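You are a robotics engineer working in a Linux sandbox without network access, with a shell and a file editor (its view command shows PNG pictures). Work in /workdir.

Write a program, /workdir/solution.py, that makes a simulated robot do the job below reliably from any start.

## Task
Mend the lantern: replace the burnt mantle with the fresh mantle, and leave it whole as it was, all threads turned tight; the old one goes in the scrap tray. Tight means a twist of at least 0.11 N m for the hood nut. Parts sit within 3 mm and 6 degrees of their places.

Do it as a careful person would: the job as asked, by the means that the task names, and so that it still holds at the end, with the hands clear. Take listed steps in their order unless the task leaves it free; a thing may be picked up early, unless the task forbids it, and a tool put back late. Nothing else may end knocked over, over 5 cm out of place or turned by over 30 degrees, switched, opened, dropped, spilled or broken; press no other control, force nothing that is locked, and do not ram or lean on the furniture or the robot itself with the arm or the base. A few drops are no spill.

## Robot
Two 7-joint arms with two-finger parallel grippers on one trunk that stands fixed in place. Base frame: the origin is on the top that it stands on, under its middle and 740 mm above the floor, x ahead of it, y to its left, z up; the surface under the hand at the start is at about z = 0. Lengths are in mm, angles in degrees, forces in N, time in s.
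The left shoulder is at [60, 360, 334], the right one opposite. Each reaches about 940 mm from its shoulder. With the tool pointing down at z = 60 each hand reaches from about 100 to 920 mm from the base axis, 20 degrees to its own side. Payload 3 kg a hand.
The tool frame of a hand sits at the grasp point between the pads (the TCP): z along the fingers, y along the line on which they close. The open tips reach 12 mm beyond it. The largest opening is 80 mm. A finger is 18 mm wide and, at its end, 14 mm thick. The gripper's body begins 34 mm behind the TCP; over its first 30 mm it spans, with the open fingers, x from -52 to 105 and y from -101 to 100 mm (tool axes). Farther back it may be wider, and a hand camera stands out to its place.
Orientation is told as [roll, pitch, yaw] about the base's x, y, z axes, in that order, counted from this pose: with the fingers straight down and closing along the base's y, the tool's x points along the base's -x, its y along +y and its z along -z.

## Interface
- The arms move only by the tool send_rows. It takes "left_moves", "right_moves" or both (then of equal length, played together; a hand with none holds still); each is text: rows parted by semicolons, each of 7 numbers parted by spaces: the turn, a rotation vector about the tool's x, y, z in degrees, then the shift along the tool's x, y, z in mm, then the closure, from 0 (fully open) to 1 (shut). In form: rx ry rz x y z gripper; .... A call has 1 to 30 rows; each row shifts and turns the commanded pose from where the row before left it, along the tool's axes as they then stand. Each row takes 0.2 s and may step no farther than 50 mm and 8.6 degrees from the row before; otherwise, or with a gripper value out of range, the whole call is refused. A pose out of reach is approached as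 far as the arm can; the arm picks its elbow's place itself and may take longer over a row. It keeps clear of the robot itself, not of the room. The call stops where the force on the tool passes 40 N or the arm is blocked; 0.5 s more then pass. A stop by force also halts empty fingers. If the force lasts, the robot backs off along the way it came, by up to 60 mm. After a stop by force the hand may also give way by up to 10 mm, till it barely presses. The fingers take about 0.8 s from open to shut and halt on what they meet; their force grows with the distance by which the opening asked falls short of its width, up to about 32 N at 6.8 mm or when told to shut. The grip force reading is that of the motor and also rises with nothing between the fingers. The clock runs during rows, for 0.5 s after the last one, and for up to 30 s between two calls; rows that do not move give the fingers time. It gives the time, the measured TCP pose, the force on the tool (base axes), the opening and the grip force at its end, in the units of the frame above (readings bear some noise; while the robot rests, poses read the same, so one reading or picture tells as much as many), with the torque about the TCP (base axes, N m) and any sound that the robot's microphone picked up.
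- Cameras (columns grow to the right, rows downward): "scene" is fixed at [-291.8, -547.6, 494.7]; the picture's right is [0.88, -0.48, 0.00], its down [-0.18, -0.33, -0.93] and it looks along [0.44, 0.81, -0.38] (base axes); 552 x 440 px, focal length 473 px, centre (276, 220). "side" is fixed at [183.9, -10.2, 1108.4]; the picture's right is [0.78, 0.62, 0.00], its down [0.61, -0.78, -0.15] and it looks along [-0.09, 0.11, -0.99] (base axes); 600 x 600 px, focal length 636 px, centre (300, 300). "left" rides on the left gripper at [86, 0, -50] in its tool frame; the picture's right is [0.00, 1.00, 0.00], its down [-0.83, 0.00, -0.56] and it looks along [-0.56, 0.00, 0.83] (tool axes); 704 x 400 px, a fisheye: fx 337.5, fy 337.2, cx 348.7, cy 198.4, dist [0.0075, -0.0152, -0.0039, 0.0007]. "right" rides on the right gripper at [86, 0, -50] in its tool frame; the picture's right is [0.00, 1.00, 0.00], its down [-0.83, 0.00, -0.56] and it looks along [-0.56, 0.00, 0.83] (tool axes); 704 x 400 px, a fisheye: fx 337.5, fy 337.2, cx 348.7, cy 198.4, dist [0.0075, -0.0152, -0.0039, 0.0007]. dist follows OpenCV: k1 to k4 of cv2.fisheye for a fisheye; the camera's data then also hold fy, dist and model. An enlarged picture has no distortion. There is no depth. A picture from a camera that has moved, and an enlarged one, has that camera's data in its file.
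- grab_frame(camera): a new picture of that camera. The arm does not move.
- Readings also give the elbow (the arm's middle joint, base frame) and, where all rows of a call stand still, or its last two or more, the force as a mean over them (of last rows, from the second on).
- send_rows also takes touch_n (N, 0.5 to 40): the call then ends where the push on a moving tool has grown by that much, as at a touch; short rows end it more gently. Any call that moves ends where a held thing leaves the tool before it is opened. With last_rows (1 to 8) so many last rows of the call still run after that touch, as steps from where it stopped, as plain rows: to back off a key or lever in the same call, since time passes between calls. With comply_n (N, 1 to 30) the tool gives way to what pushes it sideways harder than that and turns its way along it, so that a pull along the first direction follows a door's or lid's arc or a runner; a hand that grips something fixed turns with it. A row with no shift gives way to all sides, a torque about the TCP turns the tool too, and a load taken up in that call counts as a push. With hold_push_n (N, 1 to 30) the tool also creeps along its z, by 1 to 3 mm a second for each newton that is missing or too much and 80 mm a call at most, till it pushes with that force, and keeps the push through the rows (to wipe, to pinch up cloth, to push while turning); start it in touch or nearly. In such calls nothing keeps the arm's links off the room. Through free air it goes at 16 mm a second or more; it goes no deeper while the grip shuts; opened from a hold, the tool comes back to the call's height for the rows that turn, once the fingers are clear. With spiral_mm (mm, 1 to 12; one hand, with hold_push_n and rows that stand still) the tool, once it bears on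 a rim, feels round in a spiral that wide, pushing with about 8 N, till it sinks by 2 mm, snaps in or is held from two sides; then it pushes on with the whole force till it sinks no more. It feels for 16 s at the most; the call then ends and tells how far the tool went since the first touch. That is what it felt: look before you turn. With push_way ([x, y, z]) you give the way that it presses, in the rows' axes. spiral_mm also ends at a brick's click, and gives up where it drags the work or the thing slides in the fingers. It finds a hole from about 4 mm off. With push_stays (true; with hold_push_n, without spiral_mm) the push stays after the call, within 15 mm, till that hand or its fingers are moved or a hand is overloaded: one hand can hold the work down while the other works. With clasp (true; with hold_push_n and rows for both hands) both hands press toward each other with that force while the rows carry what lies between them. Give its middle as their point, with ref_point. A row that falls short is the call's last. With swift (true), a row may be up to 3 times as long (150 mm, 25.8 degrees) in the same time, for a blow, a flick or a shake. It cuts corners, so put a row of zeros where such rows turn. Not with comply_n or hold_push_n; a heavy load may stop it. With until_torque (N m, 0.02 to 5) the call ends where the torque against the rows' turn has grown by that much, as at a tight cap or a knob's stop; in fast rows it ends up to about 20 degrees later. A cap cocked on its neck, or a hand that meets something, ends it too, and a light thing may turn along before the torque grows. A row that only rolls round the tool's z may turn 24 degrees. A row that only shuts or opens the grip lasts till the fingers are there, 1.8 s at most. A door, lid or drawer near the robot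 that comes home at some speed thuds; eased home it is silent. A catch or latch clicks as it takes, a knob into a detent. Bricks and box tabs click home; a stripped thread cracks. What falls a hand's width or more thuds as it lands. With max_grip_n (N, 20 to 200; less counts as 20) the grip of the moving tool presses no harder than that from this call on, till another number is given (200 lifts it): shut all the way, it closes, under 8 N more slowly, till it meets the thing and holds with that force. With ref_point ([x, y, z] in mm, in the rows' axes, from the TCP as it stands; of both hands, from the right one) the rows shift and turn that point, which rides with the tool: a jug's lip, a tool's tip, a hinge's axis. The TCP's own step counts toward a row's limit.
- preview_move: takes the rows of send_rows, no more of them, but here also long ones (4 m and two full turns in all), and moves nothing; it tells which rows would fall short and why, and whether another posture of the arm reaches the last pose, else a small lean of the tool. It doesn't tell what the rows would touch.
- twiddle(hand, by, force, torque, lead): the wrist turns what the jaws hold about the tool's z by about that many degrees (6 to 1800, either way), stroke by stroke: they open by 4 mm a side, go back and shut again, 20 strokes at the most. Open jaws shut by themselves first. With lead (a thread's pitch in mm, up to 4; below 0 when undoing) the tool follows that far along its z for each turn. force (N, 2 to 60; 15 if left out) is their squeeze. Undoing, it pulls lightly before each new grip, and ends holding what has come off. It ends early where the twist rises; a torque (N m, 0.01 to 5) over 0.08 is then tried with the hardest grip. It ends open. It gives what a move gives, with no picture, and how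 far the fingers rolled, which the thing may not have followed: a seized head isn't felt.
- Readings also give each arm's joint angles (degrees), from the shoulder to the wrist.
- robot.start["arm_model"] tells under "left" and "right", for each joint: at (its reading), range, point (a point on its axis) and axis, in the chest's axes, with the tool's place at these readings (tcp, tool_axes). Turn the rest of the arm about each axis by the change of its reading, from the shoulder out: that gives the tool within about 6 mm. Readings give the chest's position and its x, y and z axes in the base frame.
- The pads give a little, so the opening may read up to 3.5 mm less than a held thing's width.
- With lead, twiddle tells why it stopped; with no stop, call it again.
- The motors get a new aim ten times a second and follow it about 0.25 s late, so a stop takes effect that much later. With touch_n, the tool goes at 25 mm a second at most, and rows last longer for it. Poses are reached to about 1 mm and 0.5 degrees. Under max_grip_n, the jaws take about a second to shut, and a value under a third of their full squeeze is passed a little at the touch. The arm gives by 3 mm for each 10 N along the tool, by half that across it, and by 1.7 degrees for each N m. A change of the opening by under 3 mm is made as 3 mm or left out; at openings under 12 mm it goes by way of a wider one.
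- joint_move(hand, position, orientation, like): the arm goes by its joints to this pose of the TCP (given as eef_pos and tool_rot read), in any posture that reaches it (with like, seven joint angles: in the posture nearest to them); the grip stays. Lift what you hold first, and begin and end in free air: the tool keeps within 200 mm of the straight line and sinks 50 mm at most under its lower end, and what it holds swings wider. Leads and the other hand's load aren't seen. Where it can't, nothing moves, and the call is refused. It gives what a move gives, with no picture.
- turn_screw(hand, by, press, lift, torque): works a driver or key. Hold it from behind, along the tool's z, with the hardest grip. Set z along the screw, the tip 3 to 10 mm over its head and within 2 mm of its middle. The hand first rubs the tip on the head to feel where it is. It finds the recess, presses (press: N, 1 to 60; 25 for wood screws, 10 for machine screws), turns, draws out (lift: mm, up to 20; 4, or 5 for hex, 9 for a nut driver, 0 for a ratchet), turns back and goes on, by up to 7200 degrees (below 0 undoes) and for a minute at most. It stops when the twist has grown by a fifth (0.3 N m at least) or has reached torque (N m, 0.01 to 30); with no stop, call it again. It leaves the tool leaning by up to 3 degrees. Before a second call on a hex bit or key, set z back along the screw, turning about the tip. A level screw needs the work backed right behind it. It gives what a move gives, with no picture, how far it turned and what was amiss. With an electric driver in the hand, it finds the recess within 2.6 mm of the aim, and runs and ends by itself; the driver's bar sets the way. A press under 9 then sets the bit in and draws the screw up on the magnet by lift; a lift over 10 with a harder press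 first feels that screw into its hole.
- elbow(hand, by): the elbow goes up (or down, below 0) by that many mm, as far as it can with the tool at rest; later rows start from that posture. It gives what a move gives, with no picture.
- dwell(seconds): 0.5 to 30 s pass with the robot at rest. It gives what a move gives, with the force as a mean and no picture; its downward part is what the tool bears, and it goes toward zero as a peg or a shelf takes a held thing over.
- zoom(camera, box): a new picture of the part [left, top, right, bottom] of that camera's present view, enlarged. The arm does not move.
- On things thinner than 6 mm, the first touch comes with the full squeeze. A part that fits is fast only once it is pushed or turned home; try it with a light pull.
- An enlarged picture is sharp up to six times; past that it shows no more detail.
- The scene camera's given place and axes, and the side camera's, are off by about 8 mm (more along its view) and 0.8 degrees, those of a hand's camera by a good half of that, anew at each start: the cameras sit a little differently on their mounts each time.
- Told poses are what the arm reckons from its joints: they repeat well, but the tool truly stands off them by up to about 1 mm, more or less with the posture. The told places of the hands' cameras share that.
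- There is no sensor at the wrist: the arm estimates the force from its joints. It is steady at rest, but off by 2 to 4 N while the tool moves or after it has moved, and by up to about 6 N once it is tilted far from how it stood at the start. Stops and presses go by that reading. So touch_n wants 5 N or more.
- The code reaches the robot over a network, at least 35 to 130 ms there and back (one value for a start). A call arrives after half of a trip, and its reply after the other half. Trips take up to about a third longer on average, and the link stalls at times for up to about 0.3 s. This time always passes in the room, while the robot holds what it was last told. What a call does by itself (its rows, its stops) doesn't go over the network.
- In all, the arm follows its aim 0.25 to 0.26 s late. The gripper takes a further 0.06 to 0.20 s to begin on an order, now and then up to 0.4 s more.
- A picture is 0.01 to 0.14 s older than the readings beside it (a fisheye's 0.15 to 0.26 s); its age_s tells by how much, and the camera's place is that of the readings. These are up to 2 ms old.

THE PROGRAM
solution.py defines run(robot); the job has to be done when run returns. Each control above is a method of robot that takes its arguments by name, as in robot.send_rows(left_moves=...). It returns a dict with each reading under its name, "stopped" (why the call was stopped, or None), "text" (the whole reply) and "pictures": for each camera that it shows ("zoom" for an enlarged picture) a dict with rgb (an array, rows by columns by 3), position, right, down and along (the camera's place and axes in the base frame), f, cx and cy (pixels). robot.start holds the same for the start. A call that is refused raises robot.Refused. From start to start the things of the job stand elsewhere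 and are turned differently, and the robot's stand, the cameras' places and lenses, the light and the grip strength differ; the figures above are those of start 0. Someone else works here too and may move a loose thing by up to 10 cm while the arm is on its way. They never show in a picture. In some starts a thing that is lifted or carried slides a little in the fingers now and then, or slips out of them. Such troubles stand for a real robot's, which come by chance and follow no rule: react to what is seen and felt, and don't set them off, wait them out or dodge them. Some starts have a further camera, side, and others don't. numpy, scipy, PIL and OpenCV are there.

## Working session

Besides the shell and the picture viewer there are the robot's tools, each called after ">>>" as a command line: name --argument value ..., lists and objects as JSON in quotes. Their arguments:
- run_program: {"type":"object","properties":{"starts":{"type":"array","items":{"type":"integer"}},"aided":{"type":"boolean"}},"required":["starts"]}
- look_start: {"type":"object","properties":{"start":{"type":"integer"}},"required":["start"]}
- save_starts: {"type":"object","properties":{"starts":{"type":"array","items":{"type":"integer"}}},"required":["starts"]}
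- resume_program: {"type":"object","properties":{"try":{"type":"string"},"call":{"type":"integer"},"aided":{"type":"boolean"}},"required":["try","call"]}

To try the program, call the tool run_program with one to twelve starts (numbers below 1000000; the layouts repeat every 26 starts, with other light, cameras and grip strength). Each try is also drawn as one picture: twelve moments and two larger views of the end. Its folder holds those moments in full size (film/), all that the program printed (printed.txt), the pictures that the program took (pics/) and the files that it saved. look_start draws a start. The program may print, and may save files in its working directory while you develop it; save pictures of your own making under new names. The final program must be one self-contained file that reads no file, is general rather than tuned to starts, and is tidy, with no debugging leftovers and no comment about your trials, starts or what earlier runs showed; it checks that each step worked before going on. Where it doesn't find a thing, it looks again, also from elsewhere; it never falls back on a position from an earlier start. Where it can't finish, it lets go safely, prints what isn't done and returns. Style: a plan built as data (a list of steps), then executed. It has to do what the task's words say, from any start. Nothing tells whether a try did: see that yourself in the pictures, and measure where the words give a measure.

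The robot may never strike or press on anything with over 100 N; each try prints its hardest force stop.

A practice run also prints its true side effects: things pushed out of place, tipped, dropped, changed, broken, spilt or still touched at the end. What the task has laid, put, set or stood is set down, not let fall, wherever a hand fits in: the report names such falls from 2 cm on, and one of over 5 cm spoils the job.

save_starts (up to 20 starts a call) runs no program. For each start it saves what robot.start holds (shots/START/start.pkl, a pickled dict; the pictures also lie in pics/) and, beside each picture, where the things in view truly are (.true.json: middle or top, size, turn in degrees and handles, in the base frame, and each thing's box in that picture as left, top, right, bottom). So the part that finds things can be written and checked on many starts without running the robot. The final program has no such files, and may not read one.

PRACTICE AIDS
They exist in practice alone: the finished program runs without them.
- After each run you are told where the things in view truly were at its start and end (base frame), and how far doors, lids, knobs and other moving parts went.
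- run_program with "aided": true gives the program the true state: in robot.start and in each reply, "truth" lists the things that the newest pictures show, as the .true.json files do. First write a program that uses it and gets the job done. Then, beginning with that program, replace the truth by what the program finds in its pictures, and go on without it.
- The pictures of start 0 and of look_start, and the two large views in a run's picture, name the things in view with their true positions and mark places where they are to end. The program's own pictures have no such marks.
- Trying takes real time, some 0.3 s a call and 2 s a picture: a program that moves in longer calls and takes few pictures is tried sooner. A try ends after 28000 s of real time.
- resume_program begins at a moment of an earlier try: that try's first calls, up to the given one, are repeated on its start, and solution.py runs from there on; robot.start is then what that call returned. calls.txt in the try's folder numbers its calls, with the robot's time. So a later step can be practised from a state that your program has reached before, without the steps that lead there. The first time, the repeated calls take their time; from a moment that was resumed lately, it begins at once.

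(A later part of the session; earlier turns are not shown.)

```bash
cd /workdir && ls && wc -l src/*.py z_dev.py && cat mk.sh sb.sh sub.py && cat z_dev.py
```

```text
dev.py
e.py
lay.py
lib0.py
log.sh
mk.sh
mont.py
off.py
p.sh
pics
runs
sb.sh
shots
show.py
solution.py
src
start0
sub.py
summ.py
t1.py
t10.py
t11.py
t12.py
t13.py
t14.py
t15.py
t16.py
t2.py
t3.py
t4.py
t5.py
t6.py
t7.py
t8.py
t9.py
v
z_dev.py
  145 src/a_base.py
  118 src/b_arm.py
  179 src/c_see.py
   78 src/d_things.py
  161 src/e_world.py
  169 src/f_route.py
  163 src/g_hand.py
  199 src/h_find.py
  373 src/i_job.py
   81 z_dev.py
 1666 total
cd /workdir; (cat src/*.py; cat z_dev.py; echo "DEV_STEPS = ${1:-0}") > solution.py; python3 -c "exec(open('/workdir/solution.py').read().replace('open(\"log.txt\"','open(\"/tmp/log.txt\"'))" && echo ok
for d in runs/$1_start*; do echo "== ${d##*_}"; grep -E '^##' $d/log.txt | grep -E "${2:-setback|camera error|CRASH|hedge|not done}" | cut -c4-${4:-170} | uniq -f2 | head -${3:-5}; done
def sub(f,a,b,n=1):
    f='/workdir/src/'+f if '/' not in f else f
    s=open(f).read(); assert s.count(a)==n,(f,a,s.count(a)); open(f,'w').write(s.replace(a,b))
def between(f,a,b,new):
    f='/workdir/src/'+f if '/' not in f else f
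    s=open(f).read(); i=s.index(a); j=s.index(b,i) if b else len(s); open(f,'w').write(s[:i]+new+s[j:])


# ---- dev only
import pickle as _pickle, time as _time, traceback as _tb
_log = open("log.txt", "w"); _S = {"n": 0, "truth": {}, "t": 0.0, "fits": []}
def _w(*a):
    _log.write(" ".join(str(x) for x in a) + "\n"); _log.flush()
def _f(v, d=1):
    return "(" + ",".join(f"{x:.{d}f}" for x in np.ravel(v)) + ")"
def print(*a):
    _w("##", f"[{_S['n']} t{_S['t']:.0f}]", *a)
_call = Hand.call
def _logged(self, control, **k):
    _S["n"] += 1
    try:
        r = _call(self, control, **k)
    except Setback as e:
        _w(_S["n"], self.name, control, "REFUSED", e); raise
    _S["t"] = r.get("time", _S["t"])
    if "truth" in r:
        tr = r["truth"]
        _S["truth"] = {t["name"]: t for t in (tr if isinstance(tr, list) else tr.get("things", []))}
    if control in ("zoom", "grab_frame"):
        _w(_S["n"], self.name, control, k.get("box", ""))
    elif control == "preview_move":
        _w(_S["n"], self.name, control, r["text"][:200].replace("\n", " "))
    else:
        rows = k.get(self.name + "_moves", "")
        _w(_S["n"], self.name, control[:5], f"t{_S['t']:.0f}", "r%d" % (rows.count(";") + 1), {a: b for a, b in k.items() if a in ("touch_n", "hold_push_n", "max_grip_n")} or "",
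           _f(self.tool.place), "h%.0f t%.0f" % (facing(self.tool.frame) % 360, np.degrees(np.arccos(np.clip(-self.tool.axis[2], -1, 1)))), "F", _f(self.read("force")), "M", _f(self.read("moment"), 2),
           "w%.1f" % self.read("grip_width"), "q", _f(self.posture, 0) if control == "joint_move" else "", r["stopped"] or "", *[l for l in r["text"].split("\n") if "sound" in l.lower() or "heard" in l.lower()])
    return r
Hand.call = _logged
_NAMES = {"hood": "lantern hood", "guard": "globe guard", "globe": "lantern globe"}
_refine = refine
def refine(view, shape, pose, freedom, *a, **k):
    out, score = _refine(view, shape, pose, freedom, *a, **k)
    thing = next((t for t in (NUT, HOOD, GUARD, GLOBE, FRESH, TRAY, BLOCK, LEAFLET) if t.shape is shape), LANTERN)
    names = ["fresh mantle", "burnt mantle"] if thing is FRESH else [_NAMES.get(thing.name, thing.name)]
    mid = out.place + out.axis * shape.height / 2
    tr = [_S["truth"][n] for n in names if n in _S["truth"]]
    tr = min(tr, key=lambda t: norm(np.array(t["centre"]) - mid)) if tr else None
    _w("   fit", _S["n"], thing.name, "foot", _f(out.place), "ax", _f(out.axis, 2), "yaw%.0f" % heading_of(out.frame[:, 0]), "moved", _f(out.place - pose.place), "score %.2f" % score,
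       ("ERR " + _f(mid - tr["centre"]) + " tilt%s" % tr.get("tilt")) if tr else "")
    _S["fits"].append(dict(n=_S["n"], thing=thing.name, pose=(out.place, out.frame), start=(pose.place, pose.frame), score=score, camera=(view.camera.place, view.camera.frame),
                           stack={p.name: h for p, h in _S["job"].world.stack.items()}, truth=_S["truth"], freedom=freedom, args=a))
    return out, score
_cal = Finder.calibrate
def _calibrate(self, hand):
    _cal(self, hand); _w("## camera error", hand.name, _f(hand.camera_error.place), _f(turn_vector(hand.camera_error.frame), 2), "lantern", _f(self.world.poses[LANTERN].place))
Finder.calibrate = _calibrate
_ph = World.place_hedge
def _place_hedge(self, views):
    _ph(self, views); _w("## hedge", [("%.0f" % h.gaps(self.poses[LANTERN].place + 300 * UP), "%.0f" % heading_of(h.pose.frame[:, 0])) for h in self.hedge] if LANTERN in self.poses else "no lantern")
World.place_hedge = _place_hedge
_init = Job.__init__
def _jobinit(self, robot):
    _init(self, robot); _S["job"] = self
Job.__init__ = _jobinit
_approach = Crew.approach
def _appr(self, offers, *a):
    hand, route = _approach(self, offers, *a)
    tool = route.source @ route.hold
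    _w("   route", hand.name, "of", len(offers), "cost %.2f" % route.cost, "src", _f(route.source.place, 0), "goal", _f(route.goal.place, 0), "open %.0f" % route.opening, "h%.0f t%.0f" % (facing(tool.frame) % 360, np.degrees(np.arccos(np.clip(-tool.axis[2], -1, 1)))), "lift", route.lift)
    return hand, route
Crew.approach = _appr
_run = run
def run(robot):
    import builtins
    if DEV_STEPS: del PLAN[DEV_STEPS:]
    try:
        _run(robot)
    except Exception:
        _w("## CRASH", _tb.format_exc()); builtins.print(_tb.format_exc()[-500:])
    finally:
        w = _S["job"].world
        _w("## world", {t.name: _f(p.place) for t, p in w.poses.items()}, {t.name: h for t, h in w.stack.items()}, "cpu %.0f" % _time.process_time())
        _pickle.dump(dict(fits=_S["fits"], bare=w.bare, aside=w.uncharted.aside, poses={t.name: (p.place, p.frame) for t, p in w.poses.items()}), open("fits.pkl", "wb"))
        _log.close()
        lines = [l for l in open("log.txt") if l.startswith("##")]
        builtins.print("setbacks", sum("setback" in l for l in lines), lines[-2][:150])
```

```bash
cd /workdir && cat src/a_*.py src/b_*.py src/c_*.py
```

```text
"""Mend the lantern: swap the burnt mantle for the fresh one and rebuild the lantern.

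PLAN, at the end of the file, lists the steps. Everything is found with the hand cameras, by
matching the outlines of the known shapes. Arm and grasp are chosen by simulating the moves
against what was seen. Lengths are in mm and angles in degrees, in the base frame.
"""
from dataclasses import dataclass, replace
from functools import cached_property
from itertools import combinations, product

import cv2
import numpy as np
from scipy import ndimage, optimize
from scipy.sparse.csgraph import dijkstra
from scipy.spatial.transform import Rotation


class Setback(Exception):
    """A step did not work out; it may be tried again after a new look."""


# ---------------------------------------------------------------------------- geometry

UP = np.array([0.0, 0.0, 1.0])
FINGERS_DOWN = np.diag([-1.0, 1.0, -1.0])


def norm(v):
    return np.linalg.norm(v, axis=-1)


def unit(v):
    return v / np.maximum(norm(v), 1e-9)[..., None]


def turn(vector):
    """Rotation matrices of rotation vectors."""
    return Rotation.from_rotvec(vector, degrees=True).as_matrix()


def turn_vector(matrix):
    return Rotation.from_matrix(matrix).as_rotvec(degrees=True)


def apply(matrix, vector):
    return np.einsum("...ij,...j->...i", matrix, vector)


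def inverse(matrix):
    return np.swapaxes(matrix, -1, -2)


def compass(heading):
    """Level unit vectors that point along these headings."""
    angle = np.radians(heading)
    return np.stack([np.cos(angle), np.sin(angle), 0 * angle], -1)


def heading_of(vector):
    return np.degrees(np.arctan2(vector[..., 1], vector[..., 0]))


def tool_frame(heading, tilt):
    """Tool axes with the camera's side facing `heading` and the fingers leaning that way by `tilt`."""
    about_z = turn(np.multiply.outer(np.asarray(heading) - 180.0, UP))
    return about_z @ turn(np.multiply.outer(tilt, [0.0, 1.0, 0.0])) @ FINGERS_DOWN


def facing(frame):
    """The heading of tool axes."""
    return heading_of(frame[..., 1]) + 90


def grid(*axes):
    """All combinations of the values, one to a row."""
    return np.array(list(product(*axes)), float).reshape(-1, len(axes))


@dataclass
class Pose:
    """A place with axes (the columns of `frame`), or many of them in arrays."""
    place: np.ndarray
    frame: np.ndarray

    def __matmul__(self, inner):
        return Pose(self.place + apply(self.frame, inner.place), self.frame @ inner.frame)

    def __getitem__(self, index):
        return Pose(self.place[index], self.frame[index])

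    def undone(self):
        return Pose(-apply(inverse(self.frame), self.place), inverse(self.frame))

    def shifted(self, by):
        return Pose(self.place + by, self.frame)

    def local(self, points):
        return (points - self.place) @ self.frame

    def carry(self, points):
        """Where points, given in these axes, are in the base frame."""
        return self.place[..., None, :] + points @ inverse(self.frame)

    def towards(self, other, share):
        spin = turn(turn_vector(other.frame @ inverse(self.frame)) * share)
        return Pose(self.place + (other.place - self.place) * share, spin @ self.frame)

    @property
    def axis(self):
        return self.frame[..., 2]


def upright(place, heading=0.0):
    return Pose(np.array(place, float), turn(heading * UP))




def in_a_row(poses):
    return Pose(np.array([pose.place for pose in poses]), np.array([pose.frame for pose in poses]))


def spread(places, attitudes):
    """Each of the attitudes at each of the places."""
    place, attitude = grid(range(len(places)), range(len(attitudes.place))).astype(int).T
    return attitudes[attitude].shifted(places[place])


def turned_round(attitude, step, whole=360):
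    """An attitude at headings all round."""
    return in_a_row([upright((0, 0, 0), heading) @ attitude for heading in range(0, whole, step)])


def angle_between(one, other):
    return norm(turn_vector(other.frame @ inverse(one.frame)))


def steps_between(start, end, stride, swing):
    """Poses from `start` on to `end`, no farther apart than `stride` and `swing`."""
    needed = np.maximum(norm(end.place - start.place) / stride, angle_between(start, end) / swing)
    count = int(np.ceil(np.max(needed, initial=1)))
    return [start.towards(end, (step + 1) / count) for step in range(count)]


AS_IT_IS = upright((0, 0, 0))


# ---------------------------------------------------------------------------- the arms

MIDDLE = np.array([280.0, 0, 0])    # both hands have room here; at rest the arms stand tall and face it
HAND_BOXES = np.array([((-19, 19), (-101, 101), (-60, -34)),    # x, y and z spans in the tool frame
                       ((-31, 31), (-100, 100), (-140, -58)),
                       ((-54, -31), (-30, 30), (-75, -39)),
                       ((28, 80), (-22, 22), (-95, -66)),
                       ((72, 110), (-22, 22), (-78, -44))])
FINGER_BOXES = [((-9, 9), (0, 14), (-6, 12)), ((-10, 10), (0, 24), (-34, -16))]


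def box_points(boxes, spacing):
    """Points on the faces of boxes."""
    found = []
    for spans in boxes:
        points = grid(*[np.linspace(a, b, int(np.ceil((b - a) / spacing)) + 1) for a, b in spans])
        found.append(points[np.isclose(points[:, :, None], spans).any((1, 2))])
    return np.concatenate(found)


BODY_POINTS = box_points(HAND_BOXES, 21)
IN_PALM = (np.abs(BODY_POINTS) < [20, 45, 57]).all(1)
HAND_POINTS = BODY_POINTS[~IN_PALM]
FINGER_POINTS = box_points(FINGER_BOXES, 10)


def jaw_points(openings):
    """Points on the fingers and on the palm between them: what has to come close to things."""
    one = FINGER_POINTS + np.multiply.outer(openings, [[0, 0.5, 0]])
    return np.concatenate([one, one * [1, -1, 1], np.tile(BODY_POINTS[IN_PALM], (len(one), 1, 1))], 1)


class Arm:
    """Kinematics of one arm for many postures at once, with its links as balls."""

    def __init__(self, start, name):
        model, chest = start["arm_model"][name], np.array(start["chest position"])
        self.name = name
        self.zero = np.array(model["at"], float)
        self.low, self.high = np.array(model["range"], float).T
        self.points = np.array(model["point"]) + chest
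        self.axes = unit(np.array(model["axis"], float))
        self.tcp = np.array(model["tcp"]) + chest
        self.frame = Rotation.from_matrix(np.array(model["tool_axes"]).T).as_matrix()
        self.base = self.points[0] * [1, 1, 0]
        self.rest = np.array([heading_of(MIDDLE - self.base) * self.axes[0, 2], -12, 0, 48, 0, 150, 0])
        _, shoulder, upper, elbow, wrist, _, flange = self.points
        a = self.axes
        forearm = unit(a[4] * np.dot(a[4], wrist - elbow))
        balls = [(1, shoulder + s * a[1], 62) for s in (-70, 0, 70)]
        balls += [(1, shoulder + s * a[1] - 70 * UP, 56) for s in (-28, 28)]
        balls += [(2, shoulder + s * (upper - shoulder), 62) for s in (0.35, 0.6, 0.85)]
        balls += [(3, elbow + s * a[3], 60) for s in (-50, 50)]
        balls += [(4, wrist - s * forearm, 60) for s in (330, 270, 210)]
        balls += [(4, wrist - s * forearm + 70 * a[5], 42) for s in (160, 110, 60)]
        balls += [(4, wrist + s * a[5], 54) for s in (0, 70)]
        balls += [(5, flange - s * self.frame[:, 2], 52) for s in (50, 95, 135)]
        self.ball_link, self.ball_centre, self.ball_size = (np.array(column) for column in zip(*balls))

    def links(self, postures):
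        """How each link is turned and shifted from where the model has it."""
        spin, shift = np.eye(3), np.zeros(3)
        spins, shifts = [], []
        for point, axis, angle in zip(self.points, self.axes, (postures - self.zero).T):
            step = turn(np.outer(angle, axis))
            shift = shift + apply(spin, point - step @ point)
            spin = spin @ step
            spins.append(spin)
            shifts.append(shift)
        return np.stack(spins, 1), np.stack(shifts, 1)

    def tool(self, postures):
        spins, shifts = self.links(postures)
        return Pose(spins[:, 6] @ self.tcp + shifts[:, 6], spins[:, 6] @ self.frame)

    def balls(self, postures):
        spins, shifts = self.links(postures)
        return apply(spins[:, self.ball_link], self.ball_centre) + shifts[:, self.ball_link]

    def follow(self, postures, tools, rounds=5):
        """Least joint motion to the tool poses; gives the postures and which of them got there."""
        for _ in range(rounds):
            spins, shifts = self.links(postures)
            tcp = spins[:, 6] @ self.tcp + shifts[:, 6]
            miss = np.c_[(tools.place - tcp) / 300,
                         np.radians(turn_vector(tools.frame @ inverse(spins[:, 6] @ self.frame)))]
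            axes = apply(spins, self.axes)
            arms = tcp[:, None] - apply(spins, self.points) - shifts
            jacobian = np.concatenate([np.cross(axes, arms) / 300, axes], 2)
            step = apply(jacobian, np.linalg.solve(inverse(jacobian) @ jacobian + 1e-3 * np.eye(6), miss[..., None])[..., 0])
            step /= np.maximum(1, np.abs(step).max(1) / 0.4)[:, None]
            postures = np.clip(postures + np.degrees(step), self.low, self.high)
        return postures, norm(miss) < 0.004

    def reach(self, tools):
        """Several postures for each tool pose; gives them and the pose that each belongs to."""
        seeds = grid(range(len(tools.place)), (-50, -20, 0, 20, 50), (-130, 40))
        index = seeds[:, 0].astype(int)
        postures = np.tile([0.0, -10, 0, 125, 0, 60, 0], (len(seeds), 1))
        postures[:, 0] = heading_of(tools.place[index] - self.base) * self.axes[0, 2] - seeds[:, 1]
        postures[:, 2], postures[:, 6] = seeds[:, 1], seeds[:, 2]
        postures, there = self.follow(postures, tools[index], 24)
        return postures[there], index[there]

    def slack(self, postures):
        """Degrees left to the nearest joint limit; a stretched elbow counts as a limit."""
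        to_limit = np.minimum(postures - self.low, self.high - postures).min(1)
        return np.minimum(to_limit, postures[:, 3] - 38)

    def own_gap(self, postures):
        """The least room between the arm's shoulder end and its forearm or hand."""
        balls, inner, outer = self.balls(postures), self.ball_link < 3, self.ball_link > 3
        apart = norm(balls[:, inner, None] - balls[:, None, outer][:, :, 2:]) - self.ball_size[outer][2:]
        local = self.tool(postures).undone().carry(balls[:, inner])[:, :, None]
        to_hand = norm(local - np.clip(local, HAND_BOXES[..., 0], HAND_BOXES[..., 1]))
        return (np.minimum(apart.min(2), to_hand.min(2)) - self.ball_size[inner]).min(1)


# ---------------------------------------------------------------------------- shapes and pictures

class Lathe:
    """A solid of revolution about z: closed (radius, height) sections, and the circles that show on it."""

    def __init__(self, sections, circles):
        self.sections = [np.array(section, float) for section in sections]
        self.circles = np.array(circles, float)
        corners = np.concatenate(self.sections + [self.circles])
        self.radius, self.height = corners.max(0)
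        self.solid = np.zeros((int(self.height * 4) + 3, int(self.radius * 4) + 3), np.uint8)
        for section in self.sections:
            cv2.fillPoly(self.solid, [np.round(section * 4 + [0, 1]).astype(np.int32)], 1)
        self.solid = cv2.erode(self.solid, np.ones((3, 3)))

    def topped(self, other, height):
        lift = [0, height]
        return Lathe(self.sections + [section + lift for section in other.sections],
                     np.r_[self.circles, other.circles + lift])

    def outline(self, eye):
        """Points and directions of the edges that are seen from `eye`."""
        points, directions = [], []
        for radius, height in self.circles:
            angles = np.linspace(0, 360, int(16 + 1.5 * radius), endpoint=False)
            points.append(radius * compass(angles) + height * UP)
            directions.append(compass(angles + 90))
        for section in self.sections:
            for a, b in zip(section, np.roll(section, -1, 0)):
                (outward, upward), count = unit(b - a), int(norm(b - a) / 3)
                across = upward * np.hypot(*eye[:2])
                grazing = upward * a[0] + outward * (eye[2] - a[1])
                if count and min(a[0], b[0]) > 0 and abs(grazing) < abs(across):
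                    for side in (-1, 1):
                        radial = compass(heading_of(eye) + side * np.degrees(np.arccos(grazing / across)))
                        along = a + np.outer((np.arange(count) + 0.5) / count, b - a)
                        points.append(along @ [radial, UP])
                        directions.append(np.tile(outward * radial + upward * UP, (count, 1)))
        points, directions = np.concatenate(points), np.concatenate(directions)
        rays = points[:, None] + unit(eye - points)[:, None] * np.arange(1, 1.2 * self.height + self.radius, 1.5)[:, None]
        cells = [rays[..., 2] * 4 + 1, norm(rays[..., :2]) * 4]
        seen = ~ndimage.map_coordinates(self.solid, cells, order=0).any(1)
        return points[seen], directions[seen]


class Panel:
    """A thing that is known by one rectangle on it, given by two opposite corners."""

    def __init__(self, first, last):
        self.corners = np.array([first, (first[0], last[1], first[2]), last, (last[0], first[1], last[2])], float)
        self.radius, self.height = norm(self.corners[:, :2]).max(), last[2]

    def outline(self, eye):
        sides = np.roll(self.corners, -1, 0) - self.corners
        points = self.corners[:, None] + np.linspace(0.05, 0.95, 20)[:, None] * sides[:, None]
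        return points.reshape(-1, 3), np.repeat(unit(sides), 20, 0)


def told_pose(picture):
    axes = np.array([picture["right"], picture["down"], picture["along"]], float).T
    return Pose(np.array(picture["position"], float), Rotation.from_matrix(axes).as_matrix())


class View:
    """A picture, with the pose of its camera."""

    def __init__(self, picture, camera):
        self.picture, self.camera = picture, camera
        self.rgb = np.asarray(picture["rgb"], np.float32)
        self.size = np.array(self.rgb.shape[1::-1])
        self.edge_maps = {}

    def project(self, points):
        picture, local = self.picture, self.camera.local(points)
        off_axis = np.maximum(norm(local[..., :2]), 1e-9)
        if picture.get("model") == "fisheye":
            angle = np.arctan2(off_axis, local[..., 2])
            reach = angle * np.polyval([*picture["dist"][::-1], 1], np.minimum(angle, 1.4) ** 2)
        else:
            reach = off_axis / np.maximum(local[..., 2], 1)
        focal = np.array([picture["f"], picture.get("fy", picture["f"])])
        return local[..., :2] * (reach / off_axis)[..., None] * focal + [picture["cx"], picture["cy"]]

    def pixels_per_mm(self, point):
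        return norm(np.diff(self.project(point + np.outer([0, 1], self.camera.frame[:, 0])), axis=0))[0]

    def shows(self, pixels):
        return ((pixels > 1) & (pixels < self.size - 2)).all(-1)

    def edges(self, blur):
        """Edge strength, evened out for contrast, along twice the gradient's angle."""
        blur = round(max(blur, 1.0), 1)
        if blur not in self.edge_maps:
            smooth = cv2.GaussianBlur(self.rgb, (0, 0), blur)
            dx, dy = (cv2.Sobel(smooth, cv2.CV_32F, *order) * (blur / 8) for order in ((1, 0), (0, 1)))
            xx, yy, xy = (dx * dx).sum(2), (dy * dy).sum(2), (dx * dy).sum(2)
            energy = xx + yy
            level = 0.5 * energy + 1.5 * cv2.GaussianBlur(energy, (0, 0), 2 * blur) + 2 * np.median(energy) + 0.5
            self.edge_maps[blur] = np.dstack([(xx - yy) / level, 2 * xy / level])
        return self.edge_maps[blur]

    def agreement(self, outline, poses, blur):
        """How well the picture's edges bear out an outline at each pose, from about 0 to 1."""
        points, directions = outline
        pixels = self.project(poses.carry(points))
        along = unit(self.project(poses.carry(points + 0.1 * directions)) - pixels)
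        edges = sample(self.edges(blur * self.pixels_per_mm(poses.place.mean(0))), pixels)
        fit = edges[..., 0] * (along[..., 1] ** 2 - along[..., 0] ** 2) - edges[..., 1] * 2 * along.prod(-1)
        shown = self.shows(pixels)
        return (fit * shown).sum(1) / np.maximum(shown.sum(1), 0.7 * len(points))

    @cached_property
    def table(self):
        """Which pixels show the bare table: big smooth regions above the fingers, as grey as its middle."""
        light = np.log(cv2.GaussianBlur(self.rgb, (0, 0), 1.5) + 8)
        tint = light - light.mean(2, keepdims=True)
        slope = np.hypot(*(cv2.Sobel(light, cv2.CV_32F, *order) / 8 for order in ((1, 0), (0, 1)))).max(2)
        plain = (slope < 0.016) & (norm(tint) < 0.2)
        plain[int(0.68 * len(plain)):] = False
        plain, grey = ndimage.binary_opening(plain, np.ones((5, 5))), light.mean(2)
        middle = self.project(MIDDLE + grid(range(-200, 101, 10), range(-200, 201, 10), [0]))
        grey -= np.median(sample(grey, middle)[sample(plain.astype(np.float32), middle) > 0.9])
        labels, count = ndimage.label(plain)
        shades, areas = ndimage.median(grey, labels, range(count + 1)), np.bincount(labels.ravel())
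        return ndimage.binary_dilation(plain & ((np.abs(np.add(shades, 0.2)) < 0.4) & (areas > 500))[labels], iterations=3)

    def shows_bare(self, points):
        pixels = self.project(points)
        return self.shows(pixels) & (sample(self.table.astype(np.float32), pixels) > 0.5)

    @cached_property
    def colours(self):
        """Redness, blueness and brightness of each pixel against the table's grey, as logarithms."""
        light = np.log(cv2.GaussianBlur(self.rgb, (0, 0), 1.0) + 8)
        red, green, blue = np.moveaxis(light - np.median(light[self.table], 0), 2, 0)
        return np.dstack([red - green, blue - green, (red + green + blue) / 3])


def sample(image, pixels):
    """The image's values at an array of pixels of any shape."""
    flat = pixels.reshape(-1, 2).astype(np.float32)
    rows = np.resize(flat, (len(flat) // 1000 + 1, 1000, 2))
    values = cv2.remap(image, rows, None, cv2.INTER_LINEAR).reshape(-1, *image.shape[2:])
    return values[:len(flat)].reshape(pixels.shape[:-1] + image.shape[2:])


def slide(view, shape, pose, reach, step):
    """The best of the level shifts of a pose, with its score."""
    span = np.arange(-(reach // step), reach // step + 1) * step
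    shifts = grid(span, span, [0])
    scores = view.agreement(shape.outline(pose.local(view.camera.place)), pose.shifted(shifts), 0.6 * step)
    return pose.shifted(shifts[np.argmax(scores)]), scores.max()


def refine(view, shape, pose, freedom, axes=np.eye(3), blurs=(1.0, 0.5, 0.25)):
    """The pose nearby that fits best, with its score.

    `freedom` tells how far it may well be off: along the three `axes`, then about them."""
    random, start = np.random.default_rng(0), pose
    middle = Pose(start.place + start.axis * shape.height / 2, axes)

    def nudged(steps):
        return middle @ Pose(steps[..., :3], turn(steps[..., 3:])) @ middle.undone() @ start

    mean, spread = np.zeros(6), 0.5 * np.eye(6)
    for blur in blurs:
        outline = shape.outline(pose.local(view.camera.place))
        for _ in range(7):
            trials = random.multivariate_normal(mean, spread, 100)
            scores = view.agreement(outline, nudged(trials * freedom), blur) - 0.003 * (trials ** 2).sum(1)
            best = trials[np.argsort(-scores)[:14]]
            spread = 0.35 * spread + 0.65 * (best - mean).T @ (best - mean) / len(best)
            mean = best.mean(0)
        pose, spread = nudged(mean * freedom), 2.5 * spread
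    return pose, view.agreement(outline, nudged(mean[None] * freedom), blurs[-1])[0]
```

```bash
cd /workdir && cat src/d_*.py src/e_*.py src/f_*.py
```

```text
# ---------------------------------------------------------------------------- the things

@dataclass(eq=False)
class Thing:
    name: str
    shape: object
    colour: tuple = None      # spans of its redness, blueness and brightness against the table
    clarity: float = 0.45     # the score that its outline usually gets in a picture
    seat: float = 0.0         # height of a part's foot on the lantern
    thread: float = 0.0       # how far above its seat a part begins to screw on
    grip: float = 0.0         # height above its foot at which it is held
    width: float = 0.0        # its width there
    tilts: tuple = (0,)       # leans of the hand that keep it clear of the lantern's rod
    two_ended: bool = False

    @property
    def rims(self):
        """Points round its foot and round its top."""
        rim = self.shape.radius * compass(np.arange(0, 360, 30))
        return np.r_[rim, rim + self.shape.height * UP]

    @property
    def reversed(self):
        return Pose(self.shape.height * UP, turn([180, 0, 0]))

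    @property
    def lying(self):
        return Pose(np.array([self.shape.height / 2, 0, self.shape.radius]), turn([0, -90, 0]))

    @property
    def attitudes(self):
        """The ways it may rest on a level surface."""
        if self is LEAFLET:
            return turned_round(AS_IT_IS, 5)
        if self in (TRAY, BLOCK):
            return turned_round(AS_IT_IS, 6, 180)
        if self is LANTERN:
            return in_a_row([AS_IT_IS])
        if self.two_ended:
            return in_a_row([AS_IT_IS, *turned_round(self.lying, 15, 180)])
        return in_a_row([AS_IT_IS, self.reversed, *turned_round(self.lying, 15)])


MANTLE_SHAPE = Lathe([[(4.75, 0), (8.5, 0), (8.5, 5.5), (10.8, 8), (12.2, 14), (12.2, 24), (10.8, 30), (8.5, 32.5),
                       (8.5, 38), (4.75, 38)]], [(4.75, 0), (7.8, 0), (7.8, 38), (4.75, 38)])
NUT = Thing("hood nut",
            Lathe([[(3.2, 0), (8, 0), (8, 4), (12.1, 4), (12.1, 13.3), (11.4, 14), (3.2, 14)]],
                  [(12.1, 4), (11.4, 14), (3.2, 14)]),
            ((0.0, 0.7), (-2.0, -0.35), (-1.3, 0.8)), seat=209, thread=6, grip=12.5, width=24.5)
HOOD = Thing("hood",
             Lathe([[(3.5, 0), (32, 0), (32, 2.5), (17, 10), (17, 21.3), (16.3, 22), (3.5, 22)]],
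                   [(32, 0), (32, 2.5), (17, 10), (16.3, 22), (3.5, 22)]),
             ((-1.0, -0.1), (-0.5, 0.1), (-1.6, 0.2)), seat=187, grip=18.5, width=33.5)
GUARD = Thing("guard",
              Lathe([[(27, 0), (30, 0), (30, 8), (27, 8)], [(27, 47), (30, 47), (30, 58), (27, 58)]],
                    [(27, 0), (30, 0), (30, 8), (27, 8), (27, 47), (30, 47), (30, 58), (27, 58)]),
              seat=129, grip=51, width=59.5, tilts=(40,))
GLOBE = Thing("globe", Lathe([], [(21, 0), (24, 0), (21, 55), (24, 55)]),
              seat=129, grip=46, width=47.5, tilts=(42,), two_ended=True)
BURNT = Thing("burnt mantle", MANTLE_SHAPE, ((-0.4, 0.5), (-0.6, 0.3), (-3, -0.45)),
              seat=140, grip=22, width=24, tilts=(40,), two_ended=True)
FRESH = Thing("fresh mantle", MANTLE_SHAPE, ((0.0, 0.25), (-0.4, -0.04), (-0.35, 1.2)),
              clarity=0.54, seat=140, grip=21, width=24, tilts=(40, 48, 66), two_ended=True)
LANTERN = Thing("lantern",
                Lathe([[(0, 8), (55, 8), (55, 65), (45, 85), (15, 100), (12, 124), (34.5, 124), (34.5, 134), (30.5, 134),
                        (30.5, 129), (19.7, 129), (19.7, 136), (8, 136), (8, 140), (4, 140), (4, 184), (3, 184), (3, 224),
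                        (2, 225), (0, 225)]],
                      [(34.5, 134), (30.5, 134), (19.7, 136), (8, 140), (4, 184), (2, 225)]),
                clarity=0.36, grip=221.5, width=24.5)
TRAY = Thing("scrap tray", Panel((-55, -45, 30), (55, 45, 30)), ((0.4, 1.6), (-0.5, 0.3), (-1.6, 0.3)), 0.53)
BLOCK = Thing("mantle block", Panel((-30, -30, 12), (30, 30, 12)), ((0.1, 0.45), (-0.7, -0.15), (-0.7, 0.7)), 0.56)
LEAFLET = Thing("leaflet", Panel((0, -210, 0), (150, 210, 265)), ((-0.06, 0.12), (-0.25, 0.03), (0.15, 1.0)), 0.7)
PARTS = [BURNT, GLOBE, GUARD, HOOD, NUT]
SMALL_THINGS = [FRESH, *PARTS]
TRAY_FLOOR = 4.0
ABOVE_ROD = 240.0             # a part's foot passes over the lantern at this height


# ---------------------------------------------------------------------------- what is where

CELL = 5
MAP_AXES = np.arange(-250, 751, CELL), np.arange(-750, 751, CELL)
MAP_CELLS = np.stack(np.meshgrid(*MAP_AXES, [0.0], indexing="ij"), -1)[:, :, 0]
TWIGS = 160.0                 # twigs stand out from the hedge by up to this much
ROOMY = 60.0                  # gaps are not measured beyond this


def on_map(layer, points):
    cells = np.round((points[..., :2] - MAP_CELLS[0, 0, :2]) / CELL).astype(int)
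    return layer[tuple(np.moveaxis(np.clip(cells, 0, np.array(layer.shape) - 1), -1, 0))]


def distances(cells):
    """How far each cell of the map is from the nearest of these."""
    return ndimage.distance_transform_edt(~cells) * CELL


def gap_from(aside, above):
    return np.hypot(np.maximum(aside, 0), np.maximum(above, 0)) + np.minimum(np.maximum(aside, above), 0)


@dataclass
class Solid:
    """A post that stands on `pose`, drawn out by `half` along x and y and grown all round by `skin`."""
    pose: Pose
    radius: float = 0.0
    height: float = 0.0
    half: tuple = (0, 0)
    skin: float = 0.0

    def gaps(self, points):
        local = self.pose.local(points)
        aside = norm(np.maximum(np.abs(local[..., :2]) - self.half, 0)) - self.radius
        return gap_from(aside, np.abs(local[..., 2] - self.height / 2) - self.height / 2) - self.skin


class Uncharted:
    """Large patches not seen to be bare table; something as tall as the leaflet may stand there."""

    def __init__(self, patches):
        self.aside = distances(patches)

    def gaps(self, points):
        return gap_from(on_map(self.aside, points), points[..., 2] - 275)


def least_gap(solids, points, sizes=0.0):
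    """For each set of points, or balls of these sizes, the least room to the table and the solids."""
    middle = points.mean(1)
    extent = (norm(points - middle[:, None]) + sizes).max(1)
    least = np.minimum(ROOMY, (points[..., 2] - sizes).min(1))
    for solid in solids:
        near = solid.gaps(middle) - extent < least
        if near.any():
            least[near] = np.minimum(least[near], (solid.gaps(points[near]) - sizes).min(1))
    return least


def solids_of(thing, pose):
    if thing is LANTERN:
        return [Solid(pose, radius, height) for radius, height in ((99, 10), (56, 75), (50, 124), (35, 134), (4, 225))]
    if thing is TRAY:
        walls = [((x * 52, 0, 0), (0, 42)) for x in (-1, 1)] + [((0, y * 42, 0), (52, 0)) for y in (-1, 1)]
        return [Solid(pose @ upright(place), 3, 30, half) for place, half in walls]
    if thing is BLOCK:
        return [Solid(pose, 1, 12, (29, 29)), Solid(pose, 5, 27)]
    if thing is LEAFLET:
        return [Solid(pose @ Pose(np.array([74.0, 0, -42]), turn([0, 29.5, 0])), 0, 305, (85, 210), skin=6)]
    if thing is HOOD:
        return [Solid(pose, 32, 6), Solid(pose, 17, 22)]
    return [Solid(pose, thing.shape.radius, thing.shape.height)]


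class World:
    """What has been seen: the poses of loose things, the parts on the lantern, and the bare table."""

    def __init__(self, arms):
        self.random = np.random.default_rng(0)
        self.poses = {}
        self.stack = {part: part.seat for part in PARTS}
        self.bare = np.zeros(MAP_CELLS.shape[:2], bool)
        self.uncharted = Uncharted(~self.bare)
        self.hedge = []
        self.stand = [Solid(AS_IT_IS, 54, 100), Solid(upright((-18, 0, 0)), 5, 128, (90, 27)),
                      Solid(Pose(100 * UP, turn([0, -7.5, 0])), 24, 850)]
        for arm in arms:
            self.stand.append(Solid(upright(arm.base + [-67, 0, 0]), 25, 20, (63, 68)))
            self.stand += [Solid(upright(arm.base + [-back, 0, 0]), radius, height, (back, 0))
                           for back, radius, height in ((42, 73, 45), (42, 68, 90), (25, 63, 140), (0, 58, 334))]

    def pose_of(self, thing):
        return self.poses[LANTERN].shifted(self.stack[thing] * UP) if thing in self.stack else self.poses[thing]

    def seat(self, part):
        return self.poses[LANTERN].shifted((part.seat + part.thread) * UP)

    def shape_of(self, thing):
        shape = thing.shape
        for part, height in self.stack.items() if thing is LANTERN else ():
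            shape = shape.topped(part.shape, height)
        return shape

    def solids(self, without=()):
        known = list(self.poses) + list(self.stack if LANTERN in self.poses else ())
        return self.stand + self.hedge + [solid for thing in known if thing not in without
                                          for solid in solids_of(thing, self.pose_of(thing))]

    def footprint_gaps(self, points, without=()):
        return np.min([solid.gaps(points + 5 * UP) for solid in self.solids(without)], 0)

    def in_sight(self, places, eye, thing):
        """At which of the places a thing would not be hidden from `eye` by the others."""
        feet = places + 20 * UP
        rays = feet[:, None] + (eye - feet)[:, None] * np.linspace(0, 0.6, 10)[:, None]
        solids = self.solids([thing, BLOCK, *(self.stack if thing is LANTERN else ())])
        return least_gap(solids + [self.uncharted] * (thing in SMALL_THINGS), rays) > 0

    def inside(self, thing, points):
        """Which points lie over the tray or the block."""
        if thing not in self.poses:
            return np.zeros(points.shape[:-1], bool)
        return (np.abs(self.poses[thing].local(points)) < thing.shape.corners[2])[..., :2].all(-1)

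    def supported(self, places):
        """These places, at the height of what would carry a part there."""
        heights = TRAY_FLOOR * self.inside(TRAY, places) + BLOCK.shape.height * self.inside(BLOCK, places)
        return places * [1, 1, 0] + np.multiply.outer(heights, UP)

    def chart(self, bare):
        self.bare = bare
        unexplained = ~bare & (self.footprint_gaps(MAP_CELLS) > 25)
        cores = distances(~unexplained) > 80
        self.uncharted = Uncharted(unexplained & (distances(cores) < 110))

    def place_hedge(self, views):
        """Finds the table's edge beyond which the pictures show dark foliage rather than lawn."""
        cells = grid(range(-1100, 1101, 10), range(-1100, 1101, 10), [0]).reshape(221, 221, 3)
        bare, foliage = np.zeros((2, 221, 221))
        for view in views:
            pixels = view.project(cells)
            redness, blueness, brightness = np.moveaxis(sample(cv2.blur(view.colours, (5, 5)), pixels), 2, 0)
            green = view.shows(pixels) & (blueness < -0.25) & (redness < 0.05)
            foliage += green * np.clip(-4 * (brightness + 0.65), -1, 1)
            bare += view.shows_bare(cells) - 1.0 * green
        labels, _ = ndimage.label(ndimage.binary_opening(bare > 0, iterations=2))
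        table = cells[labels == np.argmax(np.bincount(labels.ravel(), bare.ravel() > 0))]
        headings = cv2.minAreaRect(table[:, :2].astype(np.float32))[2] + np.arange(0, 360, 90)
        edges = [(heading, (table @ compass(heading)).max()) for heading in headings]
        support, heading, edge = max((foliage[cells @ compass(heading) > edge].sum(), heading, edge) for heading, edge in edges)
        middle = (edge - TWIGS + 1000) * compass(heading)
        self.hedge = [Solid(upright(middle, heading), 0, 3000, (1000, 3000))] if support > 300 else []

    def free_spots(self, part):
        """Places on the table with room for a part and for the fingers."""
        spots = MAP_CELLS[::6, ::6].reshape(-1, 3)
        room = np.minimum(self.footprint_gaps(spots, [part]) - 30, self.uncharted.gaps(spots) - 50)
        return spots[np.minimum(room, on_map(distances(~self.bare), spots)) > part.shape.radius + 20]


# ---------------------------------------------------------------------------- choosing the moves

STROKE = 120                  # the nut is turned in strokes of this angle
PAD_DEPTH = 4.0               # a part is held this far beyond the TCP
LOOK_BACK = 65.0              # the hand stands back by this much to look before it acts
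ANY_TILT = (-20, -10, 0, 15, 30, 45, 66, 78, 90, 105, 120)
# Room wanted for: the hand's body, the jaws, the joints (degrees), the arm to itself, its links, the load.
ROOM_AT_WORK = np.array([6, 1.3, 5, 10, 12, 7])
ROOM_IN_TRAVEL = np.array([25, 25, 3, 15, 30, 0])


def on_lantern(pose):
    return pose.place[..., 2] > 100


def rolled(tool, angle):
    return Pose(tool.place, tool.frame @ turn(angle * UP))


@dataclass
class Route:
    """A way to carry a part, or many of them in arrays. `hold` is the tool's pose in the part's axes."""
    posture: np.ndarray
    source: Pose
    hold: Pose
    opening: np.ndarray
    goal: Pose
    lift: np.ndarray
    cost: np.ndarray

    def __getitem__(self, index):
        return Route(*(field[index] for field in vars(self).values()))

    def over(self, pose):
        rise = np.where(on_lantern(pose), ABOVE_ROD - pose.place[..., 2], self.lift)
        return (pose @ self.hold).shifted(np.multiply.outer(rise, UP))

    def before(self, pose):
        over = self.over(pose)
        return over.shifted(-LOOK_BACK * compass(facing(over.frame)))

    def back_from(self, pose):
        return pose @ self.hold @ upright(-LOOK_BACK * UP)

    def passing(self, rooms):
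        """Those that leave room enough, the tighter ones at a higher cost."""
        strain = ROOM_AT_WORK[:rooms.shape[1]] / np.maximum(rooms, 0.1)
        return replace(self, cost=self.cost + (strain ** 2).sum(1))[strain.max(1) < 1]

    def cheapest_first(self):
        return self[np.argsort(self.cost)]


class Planner:
    """Tries moves of one arm against the world, with the other arm as it stands in `other_posture`."""

    def __init__(self, world, arm, other, other_posture, part=None):
        self.arm, self.part, self.random = arm, part, world.random
        balls = zip(other.balls(other_posture[None])[0], other.ball_size)
        hand = other.tool(other_posture[None])[0] @ upright((28, 0, -140))
        self.solids = world.solids([LANTERN, *world.stack] if part is LANTERN else [part])
        self.solids += [world.uncharted, Solid(hand, 0, 152, (82, 101))] + [Solid(upright(at), skin=size) for at, size in balls]

    def pick(self, routes, count):
        """So many of the routes, by lot, the cheap ones being the likelier."""
        return routes[np.argsort(routes.cost - 0.25 * self.random.gumbel(size=len(routes.cost)))[:count]]

    def hand_rooms(self, tools, openings):
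        keys = np.c_[tools.place, 20 * tools.frame.reshape(-1, 9), openings].round()
        _, first, back = np.unique(keys, axis=0, return_index=True, return_inverse=True)
        return np.c_[least_gap(self.solids, tools[first].carry(HAND_POINTS)),
                     least_gap(self.solids, tools[first].carry(jaw_points(openings[first])))][back.ravel()]

    def rooms(self, postures, openings, loads=None):
        """The room that each posture leaves, as in ROOM_AT_WORK. `loads` are the carried part's poses."""
        arm, outer = self.arm, self.arm.ball_link > 2
        return np.c_[self.hand_rooms(arm.tool(postures), openings), arm.slack(postures), arm.own_gap(postures),
                     least_gap(self.solids, arm.balls(postures)[:, outer], arm.ball_size[outer]),
                     np.full(len(postures), ROOMY) if loads is None else least_gap(self.solids, loads.carry(self.part.rims))]

    def sift(self, routes, legs, loaded=()):
        """The routes that get through these tool poses in turn; the part counts on the `loaded` legs."""
        postures, least = routes.posture.copy(), np.full((len(routes.cost), 6), ROOMY)
        for leg, (start, end) in enumerate(zip([self.arm.tool(postures)] + legs, legs)):
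            for tools in steps_between(start, end, 40, 20):
                live = np.flatnonzero((least > ROOM_AT_WORK).all(1))
                postures[live], there = self.arm.follow(postures[live], tools[live], 4)
                loads = tools[live] @ routes.hold[live].undone() if leg in loaded else None
                least[live] = np.minimum(least[live], self.rooms(postures[live], routes.opening[live], loads) * there[:, None])
        return routes.passing(least)

    def postured(self, routes):
        """Routes with the postures in which the arm gets to where they begin."""
        routes = self.pick(routes.passing(self.hand_rooms(routes.source @ routes.hold, routes.opening)), 100)
        postures, index = self.arm.reach(routes.source @ routes.hold)
        routes = replace(routes[index], posture=postures, cost=routes.cost[index] + 0.05 * (postures[:, 2] / 60) ** 2)
        return self.pick(routes.passing(self.rooms(routes.posture, routes.opening)), 120)

    def stands(self, tools):
        """Ways to stand at any of these tool poses with the hand open."""
        nothing = np.zeros(len(tools.place))
        holds = in_a_row([AS_IT_IS] * len(nothing))
        return self.postured(Route(nothing, tools, holds, nothing + 80, tools, nothing, nothing)).cheapest_first()

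    def grasps(self, sources, tilts):
        """Ways to take the part at any of these poses, as routes that lead nowhere yet.

        Off the lantern the hand may also stand to one side, so that a finger draws the part in as it shuts."""
        part, styles = self.part, np.array([(16, 0, 0), (7, 0, 0.25), (99, -1, 0.8), (99, 1, 0.8)])
        styles = styles if tilts is ANY_TILT else styles[:2]
        which, style, headings, tilts = grid(range(len(sources.place)), range(len(styles)), range(0, 360, 10), tilts).T
        spare, side, cost = styles[style.astype(int)].T
        openings, frames = np.minimum(part.width + spare, 80), tool_frame(headings, tilts)
        aside = (side * (openings - part.width - 12) / 2)[:, None] * frames[..., 1]
        sources = sources[which.astype(int)] @ Pose(aside, np.eye(3))
        holds = Pose(part.grip * UP - PAD_DEPTH * frames[..., 2], frames)
        too_low = 2.5 - (sources @ holds).carry(FINGER_POINTS)[..., 2].min(1)
        holds = holds.shifted(-np.clip(too_low, 0, 3)[:, None] * holds.axis)
        tools, routes = sources @ holds, Route(cost, sources, holds, openings, sources, 0 * cost, cost)
        routes = self.postured(routes[(np.abs(tools.frame[:, 2, 1]) < 0.1) & (tools.axis[:, 2] < -0.3)])
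        return self.sift(routes, [routes.back_from(routes.source)])

    def twists(self, grasps):
        """The grasps that leave room for a stroke either way."""
        legs = [rolled(grasps.source @ grasps.hold, share * STROKE) for share in (-0.5, 0.5)]
        return self.sift(grasps, legs).cheapest_first()

    def carries(self, grasps, goals, goal_costs):
        """Routes from these grasps to any of the goals."""
        grasp, goal = grid(range(len(grasps.cost)), range(len(goal_costs))).astype(int).T
        routes = replace(grasps[grasp], goal=goals[goal])
        start, end = routes.source @ routes.hold, routes.goal @ routes.hold
        swing = angle_between(start, end)
        routes.cost += goal_costs[goal] + 0.6 * (swing / 120) ** 2
        routes = self.pick(routes[(end.axis[:, 2] < -0.3) & (swing < 160)], 20000)
        routes = self.pick(routes.passing(self.hand_rooms(routes.goal @ routes.hold, routes.opening)), 500)
        postures = routes.posture
        for tools in steps_between(routes.source @ routes.hold, routes.goal @ routes.hold, 150, 40):
            postures, there = self.arm.follow(postures, tools, 4)
        routes = self.pick(routes.passing(self.rooms(postures, routes.opening) * there[:, None]), 40)
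        route, lift = grid(range(len(routes.cost)), (70, 150, 245)).T
        routes = replace(routes[route.astype(int)], lift=lift)
        routes.cost += lift / 3000
        legs = [routes.over(routes.source), routes.before(routes.goal), routes.over(routes.goal),
                routes.goal @ routes.hold, routes.back_from(routes.goal)]
        return self.sift(routes, legs, loaded=(1, 2)).cheapest_first()

    def way(self, start, end):
        """Postures that lead from one to another in straight joint moves; none if there is no way."""
        stops = [start, end, self.arm.rest]
        stops += [posture - 35 * np.eye(7)[0] for posture in stops]
        for posture, (up, back) in product((start, end), ((70, 0), (200, 0), (0, 90), (130, 130))):
            tool = self.arm.tool(posture[None])
            stops.append(self.arm.follow(posture[None], tool.shifted(up * UP - back * tool.axis), 10)[0][0])
        costs = np.zeros((len(stops), len(stops)))
        for (i, one), (j, other) in combinations(enumerate(stops), 2):
            count = int(np.abs(other - one).max() / 5) + 3
            rooms = self.rooms(np.linspace(one, other, count + 2)[1:-1], np.full(count, 70))
            strain = ROOM_IN_TRAVEL / np.maximum(rooms, 0.1)
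            costs[i, j] = 3 + 0.1 * count + (strain ** 4).sum()
            if (i, j) == (0, 1) and strain.max() < 0.8:
                return [end]
        total, before = dijkstra(costs, directed=False, indices=1, return_predecessors=True)
        chain = [0]
        while chain[-1] != 1:
            chain.append(before[chain[-1]])
        return [stops[index] for index in chain[1:]] if total[0] < 2000 else []
```

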